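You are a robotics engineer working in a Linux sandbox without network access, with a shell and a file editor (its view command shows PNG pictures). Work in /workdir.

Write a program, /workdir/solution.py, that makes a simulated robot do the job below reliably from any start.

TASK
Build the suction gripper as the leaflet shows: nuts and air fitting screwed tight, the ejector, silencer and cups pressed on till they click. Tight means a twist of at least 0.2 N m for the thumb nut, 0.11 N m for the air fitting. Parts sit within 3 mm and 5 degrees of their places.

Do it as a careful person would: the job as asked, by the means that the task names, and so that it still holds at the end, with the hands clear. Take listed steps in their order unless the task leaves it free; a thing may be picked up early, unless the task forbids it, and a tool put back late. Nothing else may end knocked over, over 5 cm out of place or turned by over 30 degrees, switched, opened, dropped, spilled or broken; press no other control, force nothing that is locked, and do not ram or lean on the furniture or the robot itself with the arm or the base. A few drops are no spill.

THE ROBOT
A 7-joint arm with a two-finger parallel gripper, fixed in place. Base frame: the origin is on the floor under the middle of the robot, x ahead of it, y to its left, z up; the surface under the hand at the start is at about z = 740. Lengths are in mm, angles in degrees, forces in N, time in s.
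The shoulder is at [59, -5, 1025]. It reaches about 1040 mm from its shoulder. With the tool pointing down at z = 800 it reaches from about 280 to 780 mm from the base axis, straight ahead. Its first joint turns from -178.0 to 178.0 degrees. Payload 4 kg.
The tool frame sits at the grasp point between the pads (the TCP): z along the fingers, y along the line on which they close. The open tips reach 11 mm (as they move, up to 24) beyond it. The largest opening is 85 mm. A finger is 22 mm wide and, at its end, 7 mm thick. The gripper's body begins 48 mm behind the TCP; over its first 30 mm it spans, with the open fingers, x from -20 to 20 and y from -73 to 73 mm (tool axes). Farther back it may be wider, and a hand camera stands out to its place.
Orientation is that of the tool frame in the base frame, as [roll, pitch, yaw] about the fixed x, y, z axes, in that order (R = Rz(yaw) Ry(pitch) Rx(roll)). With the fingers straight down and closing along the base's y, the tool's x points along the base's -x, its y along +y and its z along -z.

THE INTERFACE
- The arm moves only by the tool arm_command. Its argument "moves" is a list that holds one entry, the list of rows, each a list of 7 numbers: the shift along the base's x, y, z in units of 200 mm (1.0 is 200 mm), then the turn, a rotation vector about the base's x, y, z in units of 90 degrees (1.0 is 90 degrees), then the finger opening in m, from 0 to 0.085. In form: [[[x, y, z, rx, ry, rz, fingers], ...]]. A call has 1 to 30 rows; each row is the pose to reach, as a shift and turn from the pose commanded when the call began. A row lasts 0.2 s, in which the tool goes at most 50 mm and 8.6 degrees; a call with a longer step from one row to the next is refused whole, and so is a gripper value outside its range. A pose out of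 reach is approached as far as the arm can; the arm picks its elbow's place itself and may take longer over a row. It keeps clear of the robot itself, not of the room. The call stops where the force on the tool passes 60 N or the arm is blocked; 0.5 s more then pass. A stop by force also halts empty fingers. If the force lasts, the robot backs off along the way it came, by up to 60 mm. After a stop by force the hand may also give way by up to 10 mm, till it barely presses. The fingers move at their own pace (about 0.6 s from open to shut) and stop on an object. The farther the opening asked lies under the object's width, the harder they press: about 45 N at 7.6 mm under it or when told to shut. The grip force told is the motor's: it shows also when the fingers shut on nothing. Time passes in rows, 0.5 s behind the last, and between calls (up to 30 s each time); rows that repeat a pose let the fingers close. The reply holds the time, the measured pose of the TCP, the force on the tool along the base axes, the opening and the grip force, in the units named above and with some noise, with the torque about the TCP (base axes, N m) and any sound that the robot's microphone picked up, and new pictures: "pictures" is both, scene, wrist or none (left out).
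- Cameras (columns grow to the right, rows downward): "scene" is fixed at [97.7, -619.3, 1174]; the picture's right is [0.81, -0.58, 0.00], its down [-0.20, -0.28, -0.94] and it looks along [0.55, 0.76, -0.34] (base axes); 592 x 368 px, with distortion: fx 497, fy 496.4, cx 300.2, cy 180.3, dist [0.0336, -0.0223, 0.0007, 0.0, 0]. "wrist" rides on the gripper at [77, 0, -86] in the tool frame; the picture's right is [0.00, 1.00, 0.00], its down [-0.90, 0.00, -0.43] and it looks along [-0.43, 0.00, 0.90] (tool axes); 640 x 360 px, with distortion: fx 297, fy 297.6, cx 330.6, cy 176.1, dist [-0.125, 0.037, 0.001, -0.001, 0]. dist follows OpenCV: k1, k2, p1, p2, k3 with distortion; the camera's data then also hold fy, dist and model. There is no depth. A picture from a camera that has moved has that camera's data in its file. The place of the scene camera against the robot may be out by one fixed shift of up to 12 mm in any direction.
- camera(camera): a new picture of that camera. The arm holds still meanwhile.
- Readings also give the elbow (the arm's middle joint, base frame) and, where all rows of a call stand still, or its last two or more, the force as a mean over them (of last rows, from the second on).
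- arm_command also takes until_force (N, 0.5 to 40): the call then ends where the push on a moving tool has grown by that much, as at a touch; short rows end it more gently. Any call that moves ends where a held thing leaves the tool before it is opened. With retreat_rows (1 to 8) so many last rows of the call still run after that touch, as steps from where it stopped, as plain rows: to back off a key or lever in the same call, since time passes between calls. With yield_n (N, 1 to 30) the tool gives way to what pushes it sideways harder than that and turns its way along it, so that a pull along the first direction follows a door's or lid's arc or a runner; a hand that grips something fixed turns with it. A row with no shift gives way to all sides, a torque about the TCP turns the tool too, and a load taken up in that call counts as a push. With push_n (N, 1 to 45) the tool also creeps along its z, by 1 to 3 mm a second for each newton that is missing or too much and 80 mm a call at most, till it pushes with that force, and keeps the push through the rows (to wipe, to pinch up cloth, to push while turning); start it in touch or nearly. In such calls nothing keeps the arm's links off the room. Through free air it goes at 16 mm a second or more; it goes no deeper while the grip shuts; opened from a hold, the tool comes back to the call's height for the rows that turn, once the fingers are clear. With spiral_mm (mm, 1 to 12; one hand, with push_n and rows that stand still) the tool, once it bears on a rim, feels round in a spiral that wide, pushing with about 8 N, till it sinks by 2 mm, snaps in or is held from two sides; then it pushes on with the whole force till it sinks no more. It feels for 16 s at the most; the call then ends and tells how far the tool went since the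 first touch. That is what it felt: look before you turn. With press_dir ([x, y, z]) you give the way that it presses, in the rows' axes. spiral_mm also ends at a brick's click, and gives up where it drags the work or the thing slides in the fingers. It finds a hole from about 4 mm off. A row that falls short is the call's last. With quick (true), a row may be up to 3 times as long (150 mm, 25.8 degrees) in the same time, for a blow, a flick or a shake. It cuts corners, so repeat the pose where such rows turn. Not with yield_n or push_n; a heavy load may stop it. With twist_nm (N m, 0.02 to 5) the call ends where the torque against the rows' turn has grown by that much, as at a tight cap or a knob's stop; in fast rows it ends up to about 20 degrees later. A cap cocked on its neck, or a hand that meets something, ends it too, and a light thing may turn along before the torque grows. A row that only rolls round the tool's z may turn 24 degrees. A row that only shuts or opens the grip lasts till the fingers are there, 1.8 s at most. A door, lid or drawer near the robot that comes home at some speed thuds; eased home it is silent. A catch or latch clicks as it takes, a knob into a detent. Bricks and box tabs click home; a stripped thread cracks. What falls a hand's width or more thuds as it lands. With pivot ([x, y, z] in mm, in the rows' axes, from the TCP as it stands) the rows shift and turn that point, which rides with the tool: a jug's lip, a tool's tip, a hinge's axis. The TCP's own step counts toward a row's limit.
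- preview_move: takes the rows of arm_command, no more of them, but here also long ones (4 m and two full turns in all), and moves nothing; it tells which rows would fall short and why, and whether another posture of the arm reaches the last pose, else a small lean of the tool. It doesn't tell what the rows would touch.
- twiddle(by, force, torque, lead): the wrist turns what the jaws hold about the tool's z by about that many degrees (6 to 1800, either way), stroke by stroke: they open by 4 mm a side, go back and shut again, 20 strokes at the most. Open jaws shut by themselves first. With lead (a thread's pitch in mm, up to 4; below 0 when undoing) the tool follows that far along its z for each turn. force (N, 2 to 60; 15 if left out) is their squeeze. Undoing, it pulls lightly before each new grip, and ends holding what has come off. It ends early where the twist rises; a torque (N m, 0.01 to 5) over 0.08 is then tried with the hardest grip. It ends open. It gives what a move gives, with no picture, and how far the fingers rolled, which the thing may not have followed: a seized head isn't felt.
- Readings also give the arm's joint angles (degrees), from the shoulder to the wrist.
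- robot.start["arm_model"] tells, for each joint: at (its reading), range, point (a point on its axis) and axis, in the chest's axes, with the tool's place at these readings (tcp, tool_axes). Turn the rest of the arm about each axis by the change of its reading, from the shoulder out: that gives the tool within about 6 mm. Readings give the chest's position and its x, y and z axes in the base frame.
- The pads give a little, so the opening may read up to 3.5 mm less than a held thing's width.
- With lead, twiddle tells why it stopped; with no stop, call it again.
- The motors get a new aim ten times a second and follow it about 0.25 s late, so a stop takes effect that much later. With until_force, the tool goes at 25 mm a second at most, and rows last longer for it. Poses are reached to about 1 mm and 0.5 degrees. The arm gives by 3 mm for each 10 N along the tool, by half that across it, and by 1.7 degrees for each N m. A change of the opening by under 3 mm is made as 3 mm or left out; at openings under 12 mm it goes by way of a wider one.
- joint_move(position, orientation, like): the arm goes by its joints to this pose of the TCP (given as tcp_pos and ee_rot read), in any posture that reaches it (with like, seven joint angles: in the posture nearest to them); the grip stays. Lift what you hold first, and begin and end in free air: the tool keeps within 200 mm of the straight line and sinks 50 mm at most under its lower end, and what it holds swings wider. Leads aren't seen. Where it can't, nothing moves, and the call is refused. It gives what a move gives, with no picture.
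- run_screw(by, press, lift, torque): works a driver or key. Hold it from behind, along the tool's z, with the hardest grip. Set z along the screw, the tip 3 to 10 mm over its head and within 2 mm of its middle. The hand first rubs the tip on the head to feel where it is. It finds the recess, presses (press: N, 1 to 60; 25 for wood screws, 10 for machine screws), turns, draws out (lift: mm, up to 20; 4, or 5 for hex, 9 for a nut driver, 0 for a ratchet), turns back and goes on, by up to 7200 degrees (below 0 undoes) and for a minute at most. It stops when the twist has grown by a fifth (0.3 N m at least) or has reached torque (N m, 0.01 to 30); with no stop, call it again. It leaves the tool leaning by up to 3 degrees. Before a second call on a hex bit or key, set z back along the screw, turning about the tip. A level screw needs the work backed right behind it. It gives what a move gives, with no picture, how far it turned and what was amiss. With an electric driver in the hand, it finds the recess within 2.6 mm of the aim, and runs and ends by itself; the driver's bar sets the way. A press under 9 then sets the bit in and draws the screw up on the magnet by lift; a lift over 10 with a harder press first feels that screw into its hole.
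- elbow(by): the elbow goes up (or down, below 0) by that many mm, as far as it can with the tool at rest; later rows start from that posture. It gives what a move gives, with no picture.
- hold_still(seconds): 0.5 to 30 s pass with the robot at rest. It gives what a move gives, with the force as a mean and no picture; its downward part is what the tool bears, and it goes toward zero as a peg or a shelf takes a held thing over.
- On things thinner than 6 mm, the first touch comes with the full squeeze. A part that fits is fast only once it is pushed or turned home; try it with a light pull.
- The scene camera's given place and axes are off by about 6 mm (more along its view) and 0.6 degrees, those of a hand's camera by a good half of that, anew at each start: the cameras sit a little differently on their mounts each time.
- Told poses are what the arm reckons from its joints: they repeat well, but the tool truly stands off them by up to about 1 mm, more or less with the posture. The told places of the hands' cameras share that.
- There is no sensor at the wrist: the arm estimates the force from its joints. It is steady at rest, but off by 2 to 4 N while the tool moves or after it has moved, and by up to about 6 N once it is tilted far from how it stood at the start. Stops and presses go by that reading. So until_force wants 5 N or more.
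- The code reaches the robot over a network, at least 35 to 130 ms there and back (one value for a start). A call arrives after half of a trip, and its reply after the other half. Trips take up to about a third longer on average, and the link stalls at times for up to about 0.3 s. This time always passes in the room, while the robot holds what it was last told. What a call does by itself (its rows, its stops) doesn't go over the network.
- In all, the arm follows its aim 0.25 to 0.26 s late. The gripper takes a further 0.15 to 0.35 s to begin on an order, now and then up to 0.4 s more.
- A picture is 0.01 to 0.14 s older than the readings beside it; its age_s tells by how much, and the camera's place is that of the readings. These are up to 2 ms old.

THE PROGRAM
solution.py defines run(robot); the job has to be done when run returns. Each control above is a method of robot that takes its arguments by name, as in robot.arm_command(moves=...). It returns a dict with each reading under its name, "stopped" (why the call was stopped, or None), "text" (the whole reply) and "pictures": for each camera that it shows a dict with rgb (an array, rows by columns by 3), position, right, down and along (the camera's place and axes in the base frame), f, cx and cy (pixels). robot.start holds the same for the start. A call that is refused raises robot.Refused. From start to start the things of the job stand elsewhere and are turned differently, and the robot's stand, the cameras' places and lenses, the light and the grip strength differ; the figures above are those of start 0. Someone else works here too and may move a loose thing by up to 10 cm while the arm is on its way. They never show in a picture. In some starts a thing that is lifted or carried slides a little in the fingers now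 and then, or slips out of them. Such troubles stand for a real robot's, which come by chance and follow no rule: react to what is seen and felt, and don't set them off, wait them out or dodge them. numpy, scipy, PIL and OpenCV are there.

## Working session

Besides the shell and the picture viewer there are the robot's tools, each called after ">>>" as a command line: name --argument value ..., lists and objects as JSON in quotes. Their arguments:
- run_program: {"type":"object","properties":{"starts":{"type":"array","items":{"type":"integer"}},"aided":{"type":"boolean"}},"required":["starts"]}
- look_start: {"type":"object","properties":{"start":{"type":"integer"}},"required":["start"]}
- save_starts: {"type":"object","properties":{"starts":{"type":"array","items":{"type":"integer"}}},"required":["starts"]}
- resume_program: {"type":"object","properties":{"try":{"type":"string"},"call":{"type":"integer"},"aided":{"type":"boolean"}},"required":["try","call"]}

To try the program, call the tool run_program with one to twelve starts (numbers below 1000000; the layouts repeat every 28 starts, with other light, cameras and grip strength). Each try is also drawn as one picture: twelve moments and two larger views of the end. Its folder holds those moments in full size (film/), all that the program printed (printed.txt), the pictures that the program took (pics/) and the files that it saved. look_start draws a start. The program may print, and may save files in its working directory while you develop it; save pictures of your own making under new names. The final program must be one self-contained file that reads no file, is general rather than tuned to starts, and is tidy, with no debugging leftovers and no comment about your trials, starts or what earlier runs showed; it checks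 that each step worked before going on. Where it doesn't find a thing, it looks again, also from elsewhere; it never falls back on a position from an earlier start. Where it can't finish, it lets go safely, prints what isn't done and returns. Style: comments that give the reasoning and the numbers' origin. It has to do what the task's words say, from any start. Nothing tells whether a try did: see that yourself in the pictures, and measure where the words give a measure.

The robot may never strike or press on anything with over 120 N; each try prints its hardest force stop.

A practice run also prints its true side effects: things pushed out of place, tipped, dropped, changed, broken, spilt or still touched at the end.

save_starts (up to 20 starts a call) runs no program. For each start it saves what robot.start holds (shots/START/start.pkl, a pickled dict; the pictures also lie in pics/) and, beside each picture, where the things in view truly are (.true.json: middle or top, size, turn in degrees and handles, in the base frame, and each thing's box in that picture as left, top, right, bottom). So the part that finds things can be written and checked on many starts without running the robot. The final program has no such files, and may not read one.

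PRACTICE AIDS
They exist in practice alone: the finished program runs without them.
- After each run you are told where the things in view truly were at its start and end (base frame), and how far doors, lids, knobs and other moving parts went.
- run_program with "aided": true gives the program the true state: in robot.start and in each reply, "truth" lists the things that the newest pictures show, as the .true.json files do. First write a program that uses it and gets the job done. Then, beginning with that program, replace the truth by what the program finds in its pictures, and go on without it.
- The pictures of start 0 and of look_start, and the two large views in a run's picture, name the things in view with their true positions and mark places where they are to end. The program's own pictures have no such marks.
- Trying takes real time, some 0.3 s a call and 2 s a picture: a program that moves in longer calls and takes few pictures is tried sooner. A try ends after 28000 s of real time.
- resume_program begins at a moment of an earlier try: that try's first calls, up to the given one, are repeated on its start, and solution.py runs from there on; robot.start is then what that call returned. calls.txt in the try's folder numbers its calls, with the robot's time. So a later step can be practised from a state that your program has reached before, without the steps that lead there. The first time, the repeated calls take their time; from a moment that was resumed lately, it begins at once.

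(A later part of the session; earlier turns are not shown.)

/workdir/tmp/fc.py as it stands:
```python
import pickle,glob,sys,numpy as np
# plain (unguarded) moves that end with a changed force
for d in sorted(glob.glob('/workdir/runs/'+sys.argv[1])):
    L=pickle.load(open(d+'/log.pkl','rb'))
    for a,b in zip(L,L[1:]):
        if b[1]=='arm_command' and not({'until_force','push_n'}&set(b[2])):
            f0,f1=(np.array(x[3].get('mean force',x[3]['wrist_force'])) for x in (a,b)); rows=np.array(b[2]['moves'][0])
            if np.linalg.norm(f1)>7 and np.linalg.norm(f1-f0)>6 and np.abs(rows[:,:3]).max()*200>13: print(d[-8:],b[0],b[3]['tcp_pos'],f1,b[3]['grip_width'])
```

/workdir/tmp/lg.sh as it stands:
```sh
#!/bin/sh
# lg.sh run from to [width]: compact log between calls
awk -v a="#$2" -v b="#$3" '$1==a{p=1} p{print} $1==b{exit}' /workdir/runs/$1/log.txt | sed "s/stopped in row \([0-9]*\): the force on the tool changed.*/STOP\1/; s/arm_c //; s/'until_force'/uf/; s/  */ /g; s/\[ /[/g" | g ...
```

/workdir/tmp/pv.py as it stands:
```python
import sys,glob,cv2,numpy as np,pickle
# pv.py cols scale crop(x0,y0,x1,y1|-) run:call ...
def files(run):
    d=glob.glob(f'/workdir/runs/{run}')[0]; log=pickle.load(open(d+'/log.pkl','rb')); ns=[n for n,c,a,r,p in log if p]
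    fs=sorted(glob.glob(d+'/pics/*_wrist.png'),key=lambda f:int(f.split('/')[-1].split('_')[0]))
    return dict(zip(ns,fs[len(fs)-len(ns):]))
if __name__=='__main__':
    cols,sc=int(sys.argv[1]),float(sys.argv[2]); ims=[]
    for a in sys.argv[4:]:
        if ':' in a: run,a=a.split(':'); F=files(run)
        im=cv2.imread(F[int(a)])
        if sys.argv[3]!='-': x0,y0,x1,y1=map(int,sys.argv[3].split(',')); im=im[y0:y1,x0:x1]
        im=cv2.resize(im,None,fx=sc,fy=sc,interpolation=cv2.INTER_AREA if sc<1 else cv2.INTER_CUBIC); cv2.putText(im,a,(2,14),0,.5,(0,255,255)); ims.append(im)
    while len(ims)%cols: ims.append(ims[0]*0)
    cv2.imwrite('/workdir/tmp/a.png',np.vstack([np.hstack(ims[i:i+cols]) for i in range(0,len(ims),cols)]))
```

>>> run_program --starts '[209,196,199,211,208,207,213,206,218,220,197,223]'

```text
start 209: the program ran to its end; ended at 1427 s after 376 calls; force stops 0; side effects: none; picture: runs/025_start209/film.png
truly, at the start (base frame, mm): gripper manifold middle [626.0, 86.0, 778.0], turned 100.0 degrees; bronze filter middle [621.0, 321.0, 757.0], turned 53.0 degrees; cup stem middle [521.0, 105.0, 779.0], turned -16.0 degrees; bronze filter middle [505.0, 167.0, 757.0], turned -141.0 degrees; cup stem middle [701.0, 348.0, 779.0], turned 127.0 degrees; bronze filter middle [513.0, 64.0, 757.0], turned 90.0 degrees; cup stem middle [575.0, 301.0, 779.0], turned 53.0 degrees; bronze filter middle [625.0, 363.0, 757.0], turned -56.0 degrees; cup stem middle [378.0, 77.0, 769.0], turned -11.0 degrees; clamp plate middle [443.0, 80.0, 770.0], turned -90.0 degrees; thumb nut middle [418.0, 376.0, 757.0], turned 16.0 degrees; thumb nut middle [386.0, 200.0, 752.0], turned 175.0 degrees; air fitting middle [371.0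, -10.0, 751.0], turned 126.0 degrees; ejector cartridge middle [423.0, -82.0, 761.0], turned -43.0 degrees; silencer middle [659.0, -207.0, 761.0], turned -68.0 degrees; suction cup middle [530.0, -77.0, 765.0], turned 150.0 degrees
truly, at the end (base frame, mm): gripper manifold middle [627.0, 86.0, 778.0], turned 100.0 degrees; cup stem middle [628.0, 53.0, 807.0], turned -16.0 degrees; cup stem middle [669.0, 125.0, 807.0], turned 127.0 degrees; cup stem middle [617.0, 116.0, 807.0], turned 52.0 degrees; cup stem middle [679.0, 62.0, 807.0], turned -12.0 degrees; clamp plate middle [649.0, 89.0, 804.0], turned 100.0 degrees; thumb nut middle [661.0, 12.0, 805.0], turned -7.0 degrees; thumb nut middle [635.0, 166.0, 805.0], turned 127.0 degrees; air fitting middle [579.0, 118.0, 796.0], turned -145.0 degrees; ejector cartridge middle [593.0, 39.0, 794.0], turned 11.0 degrees; silencer middle [593.0, 39.0, 827.0], turned -174.0 degrees; suction cup middle [669.0, 125.0, 842.0], turned -135.0 degrees; suction cup middle [679.0, 62.0, 842.0], turned 99.0 degrees; suction cup middle [628.0, 53.0, 842.0], turned -72.0 degrees; suction cup middle [617.0, 116.0, 842.0], turned 139.0 degrees; suction gripper kit board middle [558.0, 80.0, 749.0], turned -90.0 degrees
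The suction gripper is built.
seats 17 real 2256

start 196: the program ran to its end; ended at 1411 s after 361 calls; force stops 0; side effects: none; picture: runs/025_start196/film.png
truly, at the start (base frame, mm): gripper manifold middle [654.0, 30.0, 778.0], turned -90.0 degrees; bronze filter middle [431.0, 300.0, 747.0], turned 100.0 degrees; cup stem middle [651.0, -94.0, 779.0], turned 66.0 degrees; bronze filter middle [693.0, 228.0, 757.0], turned 151.0 degrees; cup stem middle [531.0, -93.0, 779.0], turned -131.0 degrees; bronze filter middle [431.0, 108.0, 747.0], turned -111.0 degrees; cup stem middle [455.0, 255.0, 779.0], turned 21.0 degrees; bronze filter middle [432.0, 149.0, 747.0], turned 57.0 degrees; cup stem middle [577.0, 354.0, 769.0], turned 102.0 degrees; clamp plate middle [493.0, 30.0, 770.0], turned -90.0 degrees; thumb nut middle [705.0, 350.0, 749.0], turned -33.0 degrees; thumb nut middle [477.0, 329.0, 757.0], turned -59.0 degrees; air fitting middle [766.0, -36.0, 761.0], turned -131.0 degrees; ejector cartridge middle [595.0, -126.0, 761.0], turned 65.0 degrees; silencer middle [558.0, -180.0, 765.0], turned -90.0 degrees; suction cup middle [460.0, -181.0, 765.0], turned 164.0 degrees
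truly, at the end (base frame, mm): gripper manifold middle [655.0, 30.0, 778.0], turned -91.0 degrees; cup stem middle [608.0, 63.0, 807.0], turned 80.0 degrees; cup stem middle [607.0, -1.0, 807.0], turned -117.0 degrees; cup stem middle [660.0, 63.0, 807.0], turned 20.0 degrees; cup stem middle [659.0, -1.0, 807.0], turned 101.0 degrees; clamp plate middle [634.0, 32.0, 804.0], turned 89.0 degrees; thumb nut middle [633.0, -47.0, 805.0], turned -21.0 degrees; thumb nut middle [635.0, 109.0, 805.0], turned -83.0 degrees; air fitting middle [696.0, -10.0, 796.0], turned 164.0 degrees; ejector cartridge middle [697.0, 70.0, 794.0], turned 169.0 degrees; silencer middle [697.0, 70.0, 827.0], turned 15.0 degrees; suction cup middle [608.0, 63.0, 842.0], turned -106.0 degrees; suction cup middle [659.0, -1.0, 842.0], turned 61.0 degrees; suction cup middle [660.0, 63.0, 842.0], turned -112.0 degrees; suction cup middle [607.0, -1.0, 842.0], turned -7.0 degrees; suction gripper kit board middle [608.0, 30.0, 749.0], turned -90.0 degrees
The suction gripper is built.
seats 17 real 2170

start 199: the program ran to its end; ended at 1489 s after 395 calls; force stops 0; side effects: none; picture: runs/025_start199/film.png
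truly, at the start (base frame, mm): gripper manifold middle [604.0, -20.0, 778.0], turned -90.0 degrees; bronze filter middle [505.0, 306.0, 747.0], turned 103.0 degrees; cup stem middle [710.0, 244.0, 779.0], turned 173.0 degrees; bronze filter middle [469.0, 245.0, 757.0], turned 89.0 degrees; cup stem middle [472.0, 98.0, 779.0], turned -99.0 degrees; bronze filter middle [522.0, 240.0, 757.0], turned 167.0 degrees; cup stem middle [700.0, 73.0, 779.0], turned -27.0 degrees; bronze filter middle [670.0, 238.0, 757.0], turned -76.0 degrees; cup stem middle [380.0, 141.0, 769.0], turned -137.0 degrees; clamp plate middle [443.0, -20.0, 770.0], turned -90.0 degrees; thumb nut middle [436.0, 297.0, 753.0], turned -5.0 degrees; thumb nut middle [555.0, 201.0, 757.0], turned 72.0 degrees; air fitting middle [715.0, -225.0, 761.0], turned 85.0 degrees; ejector cartridge middle [779.0, -348.0, 751.0], turned -59.0 degrees; silencer middle [584.0, -159.0, 761.0], turned -5.0 degrees; suction cup middle [713.0, -17.0, 765.0], turned -154.0 degrees
truly, at the end (base frame, mm): gripper manifold middle [605.0, -20.0, 778.0], turned -92.0 degrees; cup stem middle [557.0, -50.0, 807.0], turned 171.0 degrees; cup stem middle [611.0, 12.0, 807.0], turned -100.0 degrees; cup stem middle [559.0, 14.0, 807.0], turned -29.0 degrees; cup stem middle [609.0, -52.0, 807.0], turned -139.0 degrees; clamp plate middle [584.0, -19.0, 804.0], turned 88.0 degrees; thumb nut middle [581.0, -97.0, 805.0], turned -28.0 degrees; thumb nut middle [586.0, 59.0, 805.0], turned 47.0 degrees; air fitting middle [645.0, -61.0, 796.0], turned -10.0 degrees; ejector cartridge middle [648.0, 19.0, 794.0], turned 41.0 degrees; silencer middle [648.0, 19.0, 827.0], turned 23.0 degrees; suction cup middle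 [557.0, -50.0, 842.0], turned -139.0 degrees; suction cup middle [559.0, 14.0, 842.0], turned -148.0 degrees; suction cup middle [609.0, -52.0, 842.0], turned -15.0 degrees; suction cup middle [611.0, 12.0, 842.0], turned 26.0 degrees; suction gripper kit board middle [558.0, -20.0, 749.0], turned -90.0 degrees
The suction gripper is built.
seats 17 real 2201 #226 the hand met something

start 211: the program ran to its end; ended at 1625 s after 439 calls; force stops 0; side effects: none; picture: runs/025_start211/film.png
truly, at the start (base frame, mm): gripper manifold middle [719.0, 98.0, 778.0], turned 171.0 degrees; bronze filter middle [727.0, 234.0, 757.0], turned 176.0 degrees; cup stem middle [498.0, 303.0, 779.0], turned 70.0 degrees; bronze filter middle [795.0, 209.0, 757.0], turned -54.0 degrees; cup stem middle [538.0, 252.0, 779.0], turned 52.0 degrees; bronze filter middle [689.0, 223.0, 757.0], turned 116.0 degrees; cup stem middle [795.0, 419.0, 779.0], turned 31.0 degrees; bronze filter middle [451.0, 365.0, 748.0], turned 63.0 degrees; cup stem middle [506.0, 434.0, 779.0], turned 152.0 degrees; clamp plate middle [543.0, 130.0, 770.0], turned -90.0 degrees; thumb nut middle [710.0, 392.0, 757.0], turned 38.0 degrees; thumb nut middle [569.0, 413.0, 757.0], turned -124.0 degrees; air fitting middle [611.0, -17.0, 761.0], turned -59.0 degrees; ejector cartridge middle [472.0, -11.0, 754.0], turned -138.0 degrees; silencer middle [637.0, -92.0, 762.0], turned 176.0 degrees; suction cup middle [879.0, -163.0, 755.0], turned -176.0 degrees
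truly, at the end (base frame, mm): gripper manifold middle [677.0, 112.0, 778.0], turned 147.0 degrees; cup stem middle [648.0, 126.0, 807.0], turned 45.0 degrees; cup stem middle [701.0, 91.0, 807.0], turned 27.0 degrees; cup stem middle [676.0, 169.0, 807.0], turned -7.0 degrees; cup stem middle [730.0, 134.0, 807.0], turned 129.0 degrees; clamp plate middle [688.0, 130.0, 804.0], turned 147.0 degrees; thumb nut middle [623.0, 172.0, 805.0], turned 14.0 degrees; thumb nut middle [754.0, 87.0, 805.0], turned -147.0 degrees; air fitting middle [621.0, 99.0, 796.0], turned 179.0 degrees; ejector cartridge middle [688.0, 55.0, 794.0], turned 79.0 degrees; silencer middle [688.0, 55.0, 827.0], turned 85.0 degrees; suction cup middle [676.0, 169.0, 842.0], turned -154.0 degrees; suction cup middle [701.0, 91.0, 842.0], turned 13.0 degrees; suction cup middle [648.0, 126.0, 842.0], turned -72.0 degrees; suction cup middle [730.0, 134.0, 842.0], turned -14.0 degrees; suction gripper kit board middle [658.0, 130.0, 749.0], turned -90.0 degrees
The suction gripper is built.
seats 17 real 2461 #55  hold what they should; #261  hold what they should

start 208: the program ran to its end; ended at 1586 s after 434 calls; force stops 0; side effects: none; picture: runs/025_start208/film.png
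truly, at the start (base frame, mm): gripper manifold middle [554.0, 130.0, 778.0], turned -90.0 degrees; bronze filter middle [660.0, 388.0, 757.0], turned 175.0 degrees; cup stem middle [530.0, 4.0, 779.0], turned 148.0 degrees; bronze filter middle [563.0, 453.0, 748.0], turned -180.0 degrees; cup stem middle [346.0, 409.0, 779.0], turned -10.0 degrees; bronze filter middle [420.0, 452.0, 747.0], turned -48.0 degrees; cup stem middle [497.0, 494.0, 749.0], turned 22.0 degrees; bronze filter middle [328.0, 307.0, 748.0], turned -90.0 degrees; cup stem middle [472.0, 335.0, 779.0], turned -6.0 degrees; clamp plate middle [393.0, 130.0, 770.0], turned -90.0 degrees; thumb nut middle [569.0, 363.0, 757.0], turned 104.0 degrees; thumb nut middle [662.0, 307.0, 757.0], turned 159.0 degrees; air fitting middle [466.0, 125.0, 761.0], turned 51.0 degrees; ejector cartridge middle [663.0, 133.0, 761.0], turned 138.0 degrees; silencer middle [310.0, -9.0, 752.0], turned -150.0 degrees; suction cup middle [384.0, -62.0, 765.0], turned -52.0 degrees
truly, at the end (base frame, mm): gripper manifold middle [555.0, 130.0, 778.0], turned -91.0 degrees; cup stem middle [559.0, 98.0, 807.0], turned 165.0 degrees; cup stem middle [508.0, 163.0, 807.0], turned -11.0 degrees; cup stem middle [507.0, 99.0, 807.0], turned 10.0 degrees; cup stem middle [560.0, 162.0, 807.0], turned -7.0 degrees; clamp plate middle [534.0, 131.0, 804.0], turned 89.0 degrees; thumb nut middle [535.0, 208.0, 805.0], turned 80.0 degrees; thumb nut middle [532.0, 52.0, 805.0], turned 136.0 degrees; air fitting middle [596.0, 90.0, 796.0], turned -24.0 degrees; ejector cartridge middle [597.0, 170.0, 793.0], turned 169.0 degrees; silencer middle [597.0, 170.0, 827.0], turned -86.0 degrees; suction cup middle [559.0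, 98.0, 842.0], turned -22.0 degrees; suction cup middle [508.0, 163.0, 842.0], turned -175.0 degrees; suction cup middle [507.0, 99.0, 842.0], turned 112.0 degrees; suction cup middle [560.0, 162.0, 842.0], turned -176.0 degrees; suction gripper kit board middle [508.0, 130.0, 749.0], turned -90.0 degrees
The suction gripper is built.
seats 17 real 2238 #30  hold what they should

start 207: the program ran to its end; ended at 1638 s after 434 calls; force stops 0; side effects: none; picture: runs/025_start207/film.png
truly, at the start (base frame, mm): gripper manifold middle [654.0, -20.0, 778.0], turned -90.0 degrees; bronze filter middle [701.0, 203.0, 757.0], turned 117.0 degrees; cup stem middle [529.0, 105.0, 779.0], turned -19.0 degrees; bronze filter middle [713.0, 299.0, 747.0], turned -18.0 degrees; cup stem middle [760.0, 253.0, 779.0], turned -77.0 degrees; bronze filter middle [607.0, 307.0, 747.0], turned -141.0 degrees; cup stem middle [452.0, 87.0, 779.0], turned 57.0 degrees; bronze filter middle [696.0, 256.0, 757.0], turned 165.0 degrees; cup stem middle [426.0, 165.0, 769.0], turned 110.0 degrees; clamp plate middle [465.0, -40.0, 770.0], turned 95.0 degrees; thumb nut middle [636.0, 223.0, 757.0], turned -2.0 degrees; thumb nut middle [503.0, 234.0, 757.0], turned 160.0 degrees; air fitting middle [660.0, -302.0, 761.0], turned 86.0 degrees; ejector cartridge middle [455.0, -273.0, 761.0], turned 133.0 degrees; silencer middle [586.0, -177.0, 761.0], turned -165.0 degrees; suction cup middle [485.0, -201.0, 765.0], turned -47.0 degrees
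truly, at the end (base frame, mm): gripper manifold middle [655.0, -20.0, 778.0], turned -91.0 degrees; cup stem middle [660.0, 13.0, 807.0], turned -20.0 degrees; cup stem middle [607.0, -51.0, 807.0], turned -172.0 degrees; cup stem middle [659.0, -51.0, 807.0], turned 56.0 degrees; cup stem middle [608.0, 13.0, 807.0], turned 110.0 degrees; clamp plate middle [634.0, -18.0, 804.0], turned -91.0 degrees; thumb nut middle [633.0, -97.0, 805.0], turned -25.0 degrees; thumb nut middle [635.0, 59.0, 805.0], turned 139.0 degrees; ejector cartridge middle [697.0, 20.0, 794.0], turned -166.0 degrees; silencer middle [698.0, 20.0, 827.0], turned 13.0 degrees; suction cup middle [660.0, 13.0, 842.0], turned 88.0 degrees; suction cup middle [659.0, -51.0, 842.0], turned 59.0 degrees; suction cup middle [608.0, 13.0, 842.0], turned 80.0 degrees; suction cup middle [607.0, -51.0, 842.0], turned -172.0 degrees; suction gripper kit board middle [608.0, -20.0, 749.0], turned -90.0 degrees
The suction gripper is built.
seats 17 real 2445

start 213: the program ran to its end; ended at 1463 s after 379 calls; force stops 0; side effects: none; picture: runs/025_start213/film.png
truly, at the start (base frame, mm): gripper manifold middle [554.0, 180.0, 778.0], turned -90.0 degrees; bronze filter middle [327.0, 416.0, 747.0], turned -169.0 degrees; cup stem middle [672.0, 359.0, 779.0], turned -121.0 degrees; bronze filter middle [632.0, 300.0, 757.0], turned 172.0 degrees; cup stem middle [328.0, 332.0, 769.0], turned -6.0 degrees; bronze filter middle [687.0, 422.0, 748.0], turned 90.0 degrees; cup stem middle [477.0, 476.0, 779.0], turned 49.0 degrees; bronze filter middle [397.0, 488.0, 757.0], turned 129.0 degrees; cup stem middle [541.0, 305.0, 779.0], turned 147.0 degrees; clamp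 plate middle [375.0, 126.0, 770.0], turned 90.0 degrees; thumb nut middle [461.0, 146.0, 757.0], turned 169.0 degrees; thumb nut middle [394.0, 281.0, 757.0], turned -122.0 degrees; air fitting middle [353.0, -36.0, 761.0], turned -14.0 degrees; ejector cartridge middle [698.0, 212.0, 751.0], turned -151.0 degrees; silencer middle [711.0, -40.0, 751.0], turned 74.0 degrees; suction cup middle [452.0, 205.0, 765.0], turned -9.0 degrees
truly, at the end (base frame, mm): gripper manifold middle [554.0, 180.0, 778.0], turned -91.0 degrees; cup stem middle [507.0, 149.0, 807.0], turned -122.0 degrees; cup stem middle [508.0, 213.0, 807.0], turned -7.0 degrees; cup stem middle [559.0, 148.0, 807.0], turned 48.0 degrees; cup stem middle [560.0, 213.0, 807.0], turned 145.0 degrees; clamp plate middle [533.0, 181.0, 804.0], turned 90.0 degrees; thumb nut middle [534.0, 259.0, 805.0], turned 145.0 degrees; thumb nut middle [533.0, 103.0, 805.0], turned -154.0 degrees; air fitting middle [596.0, 140.0, 796.0], turned -28.0 degrees; ejector cartridge middle [597.0, 220.0, 793.0], turned -51.0 degrees; silencer middle [597.0, 220.0, 827.0], turned 146.0 degrees; suction cup middle [560.0, 213.0, 842.0], turned 6.0 degrees; suction cup middle [507.0, 149.0, 842.0], turned 19.0 degrees; suction cup middle [559.0, 148.0, 842.0], turned 30.0 degrees; suction cup middle [508.0, 213.0, 842.0], turned 44.0 degrees; suction gripper kit board middle [508.0, 180.0, 749.0], turned -90.0 degrees
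The suction gripper is built.
seats 17 real 2125 #163  hold what they should

start 206: the program ran to its end; ended at 1532 s after 428 calls; force stops 0; side effects: none; picture: runs/025_start206/film.png
truly, at the start (base frame, mm): gripper manifold middle [604.0, 80.0, 778.0], turned -90.0 degrees; bronze filter middle [409.0, 202.0, 757.0], turned 36.0 degrees; cup stem middle [454.0, 378.0, 779.0], turned 115.0 degrees; bronze filter middle [682.0, 327.0, 757.0], turned -30.0 degrees; cup stem middle [381.0, 325.0, 769.0], turned 85.0 degrees; bronze filter middle [594.0, 363.0, 757.0], turned 88.0 degrees; cup stem middle [668.0, 413.0, 768.0], turned 10.0 degrees; bronze filter middle [402.0, 362.0, 757.0], turned 167.0 degrees; cup stem middle [475.0, 303.0, 779.0], turned -149.0 degrees; clamp plate middle [443.0, 80.0, 770.0], turned -90.0 degrees; thumb nut middle [507.0, 362.0, 757.0], turned -123.0 degrees; thumb nut middle [711.0, 150.0, 757.0], turned -124.0 degrees; air fitting middle [682.0, -170.0, 761.0], turned 28.0 degrees; ejector cartridge middle [766.0, -74.0, 751.0], turned 177.0 degrees; silencer middle [714.0, -117.0, 761.0], turned 123.0 degrees; suction cup middle [478.0, -138.0, 765.0], turned 178.0 degrees
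truly, at the end (base frame, mm): gripper manifold middle [605.0, 78.0, 778.0], turned -92.0 degrees; cup stem middle [611.0, 110.0, 807.0], turned 83.0 degrees; cup stem middle [557.0, 48.0, 807.0], turned -102.0 degrees; cup stem middle [559.0, 111.0, 807.0], turned -151.0 degrees; clamp plate middle [585.0, 78.0, 804.0], turned 88.0 degrees; thumb nut middle [587.0, 156.0, 805.0], turned -148.0 degrees; thumb nut middle [581.0, 1.0, 805.0], turned -159.0 degrees; air fitting middle [646.0, 36.0, 796.0], turned -8.0 degrees; ejector cartridge middle [648.0, 116.0, 794.0], turned 111.0 degrees; silencer middle [648.0, 116.0, 827.0], turned -157.0 degrees; suction cup middle [609.0, 46.0, 842.0], turned -167.0 degrees; suction cup middle [611.0, 110.0, 842.0], turned 82.0 degrees; suction cup middle [559.0, 111.0, 842.0], turned -31.0 degrees; suction cup middle [557.0, 48.0, 842.0], turned -59.0 degrees; suction gripper kit board middle [558.0, 80.0, 749.0], turned -90.0 degrees
The suction gripper is built.
seats 17 real 2424 #243 does not find its seat

start 218: the program ran to its end; ended at 1717 s after 491 calls; force stops 0; side effects: none; picture: runs/025_start218/film.png
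truly, at the start (base frame, mm): gripper manifold middle [654.0, 180.0, 778.0], turned -90.0 degrees; bronze filter middle [753.0, 417.0, 757.0], turned 178.0 degrees; cup stem middle [771.0, 138.0, 779.0], turned 105.0 degrees; bronze filter middle [763.0, 187.0, 757.0], turned 80.0 degrees; cup stem middle [511.0, 410.0, 779.0], turned -78.0 degrees; bronze filter middle [553.0, 261.0, 757.0], turned -15.0 degrees; cup stem middle [561.0, 98.0, 779.0], turned 101.0 degrees; bronze filter middle [659.0, 439.0, 757.0], turned -156.0 degrees; cup stem middle [430.0, 323.0, 769.0], turned -86.0 degrees; clamp plate middle [493.0, 180.0, 770.0], turned -90.0 degrees; thumb nut middle [780.0, 474.0, 752.0], turned -112.0 degrees; thumb nut middle [600.0, 481.0, 757.0], turned 10.0 degrees; air fitting middle [451.0, 5.0, 761.0], turned 45.0 degrees; ejector cartridge middle [691.0, 15.0, 761.0], turned -37.0 degrees; silencer middle [729.0, -68.0, 761.0], turned -16.0 degrees; suction cup middle [624.0, -103.0, 765.0], turned -23.0 degrees
truly, at the end (base frame, mm): gripper manifold middle [654.0, 181.0, 778.0], turned -90.0 degrees; cup stem middle [607.0, 149.0, 807.0], turned 120.0 degrees; cup stem middle [607.0, 213.0, 807.0], turned -78.0 degrees; cup stem middle [659.0, 212.0, 807.0], turned 100.0 degrees; cup stem middle [659.0, 149.0, 807.0], turned -87.0 degrees; clamp plate middle [633.0, 180.0, 804.0], turned 89.0 degrees; thumb nut middle [633.0, 103.0, 805.0], turned 134.0 degrees; thumb nut middle [634.0, 259.0, 805.0], turned -15.0 degrees; air fitting middle [696.0, 140.0, 796.0], turned -142.0 degrees; ejector cartridge middle [697.0, 220.0, 793.0], turned 154.0 degrees; silencer middle [697.0, 220.0, 827.0], turned 179.0 degrees; suction cup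 middle [607.0, 213.0, 842.0], turned -8.0 degrees; suction cup middle [659.0, 149.0, 842.0], turned -163.0 degrees; suction cup middle [607.0, 149.0, 842.0], turned 73.0 degrees; suction cup middle [659.0, 212.0, 842.0], turned -71.0 degrees; suction gripper kit board middle [608.0, 180.0, 749.0], turned -90.0 degrees
The suction gripper is built.
seats 17 real 2518 #186 not where it should be; #235  hold what they should; #319 s now the measured one

start 220: the program ran to its end; ended at 1540 s after 413 calls; force stops 0; side effects: none; picture: runs/025_start220/film.png
truly, at the start (base frame, mm): gripper manifold middle [610.0, 88.0, 778.0], turned -162.0 degrees; bronze filter middle [623.0, 324.0, 757.0], turned 144.0 degrees; cup stem middle [449.0, 366.0, 779.0], turned -163.0 degrees; bronze filter middle [375.0, 100.0, 747.0], turned 20.0 degrees; cup stem middle [510.0, 455.0, 749.0], turned -178.0 degrees; bronze filter middle [405.0, 214.0, 757.0], turned -115.0 degrees; cup stem middle [664.0, 304.0, 779.0], turned -67.0 degrees; bronze filter middle [550.0, 336.0, 757.0], turned 92.0 degrees; cup stem middle [493.0, 344.0, 779.0], turned 71.0 degrees; clamp plate middle [443.0, 80.0, 770.0], turned -90.0 degrees; thumb nut middle [418.0, 295.0, 757.0], turned -96.0 degrees; thumb nut middle [611.0, 400.0, 749.0], turned -65.0 degrees; air fitting middle [422.0, -105.0, 761.0], turned 88.0 degrees; ejector cartridge middle [532.0, -208.0, 761.0], turned -11.0 degrees; silencer middle [681.0, -210.0, 761.0], turned -58.0 degrees; suction cup middle [654.0, -57.0, 765.0], turned 10.0 degrees
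truly, at the end (base frame, mm): gripper manifold middle [611.0, 89.0, 778.0], turned -163.0 degrees; cup stem middle [643.0, 94.0, 807.0], turned -163.0 degrees; cup stem middle [566.0, 124.0, 807.0], turned -159.0 degrees; cup stem middle [627.0, 143.0, 807.0], turned -68.0 degrees; cup stem middle [582.0, 74.0, 807.0], turned 71.0 degrees; clamp plate middle [605.0, 109.0, 804.0], turned -162.0 degrees; thumb nut middle [679.0, 132.0, 805.0], turned -118.0 degrees; thumb nut middle [530.0, 85.0, 805.0], turned -89.0 degrees; air fitting middle [585.0, 37.0, 796.0], turned 71.0 degrees; ejector cartridge middle [662.0, 61.0, 794.0], turned -48.0 degrees; silencer middle [662.0, 61.0, 827.0], turned -70.0 degrees; suction cup middle [643.0, 94.0, 842.0], turned 10.0 degrees; suction cup middle [566.0, 124.0, 842.0], turned 68.0 degrees; suction cup middle [582.0, 74.0, 842.0], turned -36.0 degrees; suction cup middle [627.0, 143.0, 842.0], turned 106.0 degrees; suction gripper kit board middle [558.0, 80.0, 749.0], turned -90.0 degrees
The suction gripper is built.
seats 17 real 2357 #262  hold what they should

start 197: the program ran to its end; ended at 1508 s after 392 calls; force stops 0; side effects: none; picture: runs/025_start197/film.png
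truly, at the start (base frame, mm): gripper manifold middle [654.0, 30.0, 778.0], turned -90.0 degrees; bronze filter middle [573.0, 379.0, 747.0], turned -84.0 degrees; cup stem middle [764.0, 308.0, 779.0], turned -50.0 degrees; bronze filter middle [509.0, 207.0, 757.0], turned 92.0 degrees; cup stem middle [530.0, 257.0, 779.0], turned -42.0 degrees; bronze filter middle [701.0, 328.0, 757.0], turned -19.0 degrees; cup stem middle [620.0, 303.0, 779.0], turned 71.0 degrees; bronze filter middle [757.0, 237.0, 757.0], turned 76.0 degrees; cup stem middle [480.0, 338.0, 779.0], turned 147.0 degrees; clamp plate middle [525.0, -1.0, 770.0], turned 89.0 degrees; thumb nut middle [436.0, 183.0, 752.0], turned -125.0 degrees; thumb nut middle [444.0, 252.0, 757.0], turned -41.0 degrees; air fitting middle [575.0, -247.0, 761.0], turned 157.0 degrees; ejector cartridge middle [648.0, -101.0, 761.0], turned -8.0 degrees; silencer middle [515.0, -221.0, 761.0], turned 166.0 degrees; suction cup middle [752.0, 170.0, 765.0], turned -128.0 degrees
truly, at the end (base frame, mm): gripper manifold middle [655.0, 30.0, 778.0], turned -90.0 degrees; cup stem middle [608.0, -1.0, 807.0], turned -49.0 degrees; cup stem middle [660.0, 62.0, 807.0], turned -42.0 degrees; cup stem middle [608.0, 63.0, 807.0], turned 72.0 degrees; cup stem middle [660.0, -2.0, 807.0], turned 147.0 degrees; clamp plate middle [634.0, 31.0, 804.0], turned 90.0 degrees; thumb nut middle [634.0, -48.0, 805.0], turned 158.0 degrees; thumb nut middle [634.0, 108.0, 805.0], turned -64.0 degrees; air fitting middle [697.0, -10.0, 796.0], turned -37.0 degrees; ejector cartridge middle [697.0, 70.0, 794.0], turned 26.0 degrees; silencer middle [697.0, 70.0, 827.0], turned -11.0 degrees; suction cup middle [660.0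, -2.0, 842.0], turned -128.0 degrees; suction cup middle [608.0, 63.0, 842.0], turned -120.0 degrees; suction cup middle [660.0, 62.0, 842.0], turned -130.0 degrees; suction cup middle [608.0, -1.0, 842.0], turned 157.0 degrees; suction gripper kit board middle [608.0, 30.0, 749.0], turned -90.0 degrees
The suction gripper is built.
seats 17 real 2424

start 223: the program ran to its end; ended at 1675 s after 469 calls; force stops 0; side effects: none; picture: runs/025_start223/film.png
truly, at the start (base frame, mm): gripper manifold middle [702.0, 48.0, 778.0], turned -90.0 degrees; cup stem middle [492.0, 216.0, 779.0], turned 148.0 degrees; bronze filter middle [607.0, 98.0, 757.0], turned 76.0 degrees; cup stem middle [628.0, 223.0, 779.0], turned -84.0 degrees; bronze filter middle [648.0, 259.0, 757.0], turned 1.0 degrees; cup stem middle [542.0, 313.0, 779.0], turned -10.0 degrees; bronze filter middle [707.0, 315.0, 757.0], turned 121.0 degrees; cup stem middle [579.0, 249.0, 779.0], turned -40.0 degrees; clamp plate middle [541.0, 48.0, 770.0], turned -90.0 degrees; thumb nut middle [811.0, 342.0, 757.0], turned 95.0 degrees; thumb nut middle [776.0, 258.0, 757.0], turned 3.0 degrees; air fitting middle [643.0, -154.0, 761.0], turned 29.0 degrees; ejector cartridge middle [582.0, -198.0, 761.0], turned -5.0 degrees; silencer middle [475.0, -93.0, 751.0], turned 129.0 degrees; suction cup middle [650.0, -239.0, 765.0], turned 140.0 degrees; suction cup middle [818.0, -183.0, 765.0], turned -6.0 degrees
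truly, at the end (base frame, mm): gripper manifold middle [702.0, 48.0, 778.0], turned -91.0 degrees; cup stem middle [655.0, 81.0, 807.0], turned 142.0 degrees; cup stem middle [707.0, 80.0, 807.0], turned -85.0 degrees; cup stem middle [655.0, 16.0, 807.0], turned -11.0 degrees; cup stem middle [707.0, 16.0, 807.0], turned -41.0 degrees; clamp plate middle [681.0, 48.0, 804.0], turned 89.0 degrees; thumb nut middle [680.0, -30.0, 805.0], turned 142.0 degrees; thumb nut middle [682.0, 126.0, 805.0], turned -21.0 degrees; air fitting middle [744.0, 7.0, 796.0], turned 116.0 degrees; ejector cartridge middle [745.0, 87.0, 793.0], turned -164.0 degrees; silencer middle [745.0, 87.0, 827.0], turned 176.0 degrees; suction cup middle [655.0, 16.0, 842.0], turned -42.0 degrees; suction cup middle [655.0, 80.0, 842.0], turned 84.0 degrees; suction cup middle [707.0, 80.0, 842.0], turned -132.0 degrees; suction cup middle [707.0, 16.0, 842.0], turned -91.0 degrees; suction gripper kit board middle [656.0, 48.0, 749.0], turned -90.0 degrees
The suction gripper is built.
seats 17 real 2491 #203 s now the measured one; #263 s now the measured one
```

```bash
cd /workdir; ls runs/025_start207 runs/025_start207/film | head -60 | tr '\n' ' '; python3 - <<'E'
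import sys; sys.path.insert(0,'/workdir/tmp')
from pv import files
F=files('025_start207'); print(list(F)[-4:])
F=files('024_start168'); print(list(F)[-4:])
E
g(){ echo "== $1"; tmp/lg.sh 025_start$1 $2 $3 170 | grep -v "in_the_way\|PIC\|recover"; }; g 211 50 66; g 218 181 196;  python3 tmp/fc.py '025_*' | tail -12
```

```text
runs/025_start207: calls.txt film film.png log.pkl log.txt pics printed.txt solution.py state_1.pkl state_10.pkl state_11.pkl state_12.pkl state_13.pkl state_14.pkl state_15.pkl state_16.pkl state_17.pkl state_18.pkl state_19.pkl state_2.pkl state_20.pkl state_3.pkl state_4.pkl state_5.pkl state_6.pkl state_7.pkl state_8.pkl state_9.pkl  runs/025_start207/film: 00_0s.png 01_49s.png 02_112s.png 03_170s.png 04_214s.png 05_307s.png 06_386s.png 07_536s.png 08_762s.png 09_1188s.png 10_1402s.png 11_1638s.png [429, 430, 431, 432]
[433, 434, 435, 436]
== 211
 found 6s <filter [795. 208.4 756. ] ax[0 0 100] s0.56> | gone filter
 < plan_grasp <G0 [789. 206.8 781.5] lean15 yaw15 w15/28 c0.3 d0.0>
 #52 t176.7 8 [788.9 206.4 801.7] F [-0.2 -0.5 0. ] w27.6 g0.1 
 #53 t178.4 5 {uf: 9} [789.5 206.7 787.2] F [0.7 -0.1 1.3] w27.6 g0.0 
 #54 t180.0 5 {uf: 8} [789. 206.5 781.4] F [0.2 -0.3 0.9] w27.6 g0.1 
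 #55 t181.3 1 [789. 206.5 781.6] F [0.2 -0.3 0.9] w0.0 g30.6 
 !! take Mishap('the fingers do not hold what they should')
 #56 t182.7 4 [789. 206.5 781.6] F [0.2 -0.3 0.9] w0.0 g30.6 
 #57 t183.9 1 [789. 206.5 781.6] F [0.2 -0.3 0.9] w28.0 g0.2 
 #58 t185.4 4 [789. 206.5 811.9] F [1.1 -0.3 -0.2] w28.0 g0.0 
 found 2s <filter [736.8 214. 756. ] ax[0 0 100] s0.58> | gone filter
 found 12s <filter [736.4 214.1 756. ] ax[0 0 100] s0.49> | gone filter
 > choose filter (<G0 [789. 206.8 781.5] lean15 yaw15 w15/28 c0.3 d0.0>)
 < plan_grasp <G0 [736.4 214.1 779.5] lean0 yaw-90 w15/28 c2.4 d0.0>
 < plan_grasp <G1 [439.3 370.5 766.4] lean39 yaw153 w15/28 c19.5 d5.5>
 < choose <filter [736.4 214.1 756. ] ax[0 0 100] s0.49>
== 218
 #181 t495.1 5 {uf: 9} [492.8 179.6 798.5] F [-1.7 1. 1.5] w26.0 g0.1 
 #182 t496.6 5 {uf: 8} [492.6 180.4 792.8] F [-0.6 0. 2.2] w26.0 g0.0 
 #183 t497.8 1 [493. 179.4 792.5] F [-0.8 -0.6 1.4] w12.0 g37.6 
#184 t499.1 4 [493.2 180.4 807.6] F [-0.2 -0.4 -2.2] w12.0 g38.3 
> lay_plate
 #185 t504.7 23 [620.9 181.2 885.8] F [-0.6 -0.9 -1.1] w12.0 g37.9 
 slab [92 38] 1 [633.4 179.6 852.2] yaw-89.81 tilt0.7 share0.12
 !! lay_plate Mishap('the plate or the manifold is not where it should be')
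#187 t507.9 3 [633.2 180.7 887.3] F [-0.1 -1.1 -1.1] w12.0 g37.7 
#188 t513.1 23 [505.2 180.9 827.1] F [-0.8 -0.2 -0.7] w12.0 g37.8 
#189 t514.7 5 [492.9 180.1 817.6] F [-0.3 0.5 -0.8] w12.0 g38.3 
#190 t517.1 12 {uf: 7} [492.9 180.1 803. ] F [0. 0.1 -0.2] w12.0 g38.2 STOP9
PRINT Mishap: the plate or the manifold is not where it should be
=== STEP 10 clear_up
 #191 t518.4 4 [493. 180.3 803.2] F [-0.1 0.1 -0.2] w12.0 g37.8 
 #192 t519.6 1 [493. 180.3 803.3] F [-0. 0.4 1.2] w26.4 g0.0 
 #193 t520.9 4 [493. 179.7 832.7] F [-0.6 -0.2 1.8] w26.4 g0.1 
> find_plate
 slab [92 38] 2 [493.3 180.7 764.5] yaw90.30 tilt0.1 share0.94
> audit
start207 136 [563.3, -180.5, 810.8] [-4.94 -1.04 18.61] 12.7
```

```bash
cd /workdir && ls && cat build.sh && wc -l src/*.py && tmp/lg.sh 025_start207 125 145; ls runs/025_start207/film
```

```text
__pycache__
build.sh
dev.sh
exp
pics
runs
shots
solution.py
src
start0
tmp
#!/bin/sh
# build.sh [extra files]: solution.py = src/*.py + extras
cd /workdir && cat src/*.py "$@" > solution.py && python3 -m py_compile solution.py && wc -l solution.py
   122 src/10_geometry.py
   196 src/20_hand.py
   126 src/30_view.py
   169 src/40_slab.py
   280 src/50_part.py
   201 src/60_bench.py
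   227 src/65_plan.py
   176 src/70_eyes.py
   181 src/80_fetch.py
   330 src/90_build.py
  2008 total
 #125 t374.0 21 {uf: 6} [607.2 13.3 828. ] F [-0.7 -3. 1.9] w12.7 g44.9 STOP18
#126 t375.2 1 [607.2 13.3 828. ] F [-0.7 -2.9 1.8] w25.6 g0.1 
#127 t376.8 5 [607. 13.5 873. ] F [-0.8 -0.1 -1.4] w25.6 g0.1 PIC 
 [stem 1.00]=== STEP 8 fit stem (32, -47.5)
> fetch stem 0.00 False
 > choose stem ()
 < plan_grasp <G1 [750.6 256.8 789. ] lean20 yaw-15 w12/25 c12.2 d0.0>
 < choose <stem [760.1 254.2 779.5] ax[0 0 100] s0.53>
 #128 t381.8 18 [732. 174.6 858.1] F [-1.5 0.5 2. ] w85.1 g0.0 PIC 
 #129 t384.0 7 [798.7 271.1 856. ] F [-1.2 -0.3 -0.1] w85.1 g0.0 PIC 
 #130 t386.2 7 [685.3 302.1 857.7] F [-1.4 -0.6 0.5] w85.1 g0.1 PIC 
 found 2s <stem [760. 254.4 779.5] ax[0 0 100] s0.50> | gone stem
 < plan_grasp <G1 [750.5 256.9 789. ] lean20 yaw-15 w12/25 c12.2 d0.0>
 > in_the_way <stem [760. 254.4 779.5] ax[0 0 100] s0.50> <G1 [750.5 256.9 789. ] lean20 yaw-15 w12/25 c12.2 d0.0>
 #131 t391.0 10 [750.3 256.8 806.8] F [-1.8 -1.6 -0.5] w25.6 g0.1 
 #132 t392.6 5 {uf: 9} [750.6 256.5 795.6] F [-0.8 0.6 -0.1] w25.6 g0.1 
 #133 t394.4 6 {uf: 8} [750.9 256.7 789.2] F [-3.1 0.2 1.1] w25.6 g0.1 
 #134 t395.6 1 [750.9 256.9 789.5] F [-2.5 0.5 0.6] w12.7 g44.8 
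 #135 t396.9 3 [750.9 256.7 801.4] F [-1.5 -1.2 -1.5] w12.7 g44.6 
 > put_down
 < plan_put_down <G1 [561.1 -178.8 789.3] lean20 yaw-0 w12/36 c2.4 d0.0>
 #136 t402.2 21 [563.3 -180.5 810.8] F [-4.9 -1. 18.6] w12.7 g44.9 
 #137 t403.6 20 {uf: 6} [563.4 -180.1 811.3] F [-1.9 -1.1 3.3] w12.7 g44.9 STOP4
 #138 t404.8 1 [561.5 -179.5 811. ] F [-1.5 -0.7 0.8] w35.5 g0.0 
 #139 t406.2 4 [561.6 -179.6 840.9] F [-0.9 0. -1.2] w35.5 g0.1 
 < put_down [572.8 -180.1 801.6]
 #140 t408.4 7 [499.1 -223. 880.4] F [-2.3 0. -0.5] w85.1 g0.1 PIC 
 #141 t410.8 8 [626.7 -196.6 867.2] F [-2.2 0.1 0.7] w85.1 g0.1 PIC 
 #142 t413.3 8 [544.9 -95. 879.9] F [-2.1 0.7 0.8] w85.1 g0.0 PIC 
 found 3s <stem [537.3 -191.9 759.9] ax[-95 -27 -17] s0.29> <silencer [588.3 -176.9 762.3] ax[96 26 -1] s0.27> | gone stem
 #143 t417.6 11 [482. -285.4 1045.7] F [-1.3 -0.4 0.4] w85.1 g0.0 PIC 
 #144 t420.3 10 [714.3 -226.8 1031.4] F [-0.8 -1.1 -0.2] w85.1 g0.0 PIC 
 #145 t423.2 10 [569.8 -35.8 1045.3] F [-0.6 -0.5 -0.7] w85.1 g0.0 PIC 
00_0s.png
01_49s.png
02_112s.png
03_170s.png
04_214s.png
05_307s.png
06_386s.png
07_536s.png
08_762s.png
09_1188s.png
10_1402s.png
11_1638s.png
```

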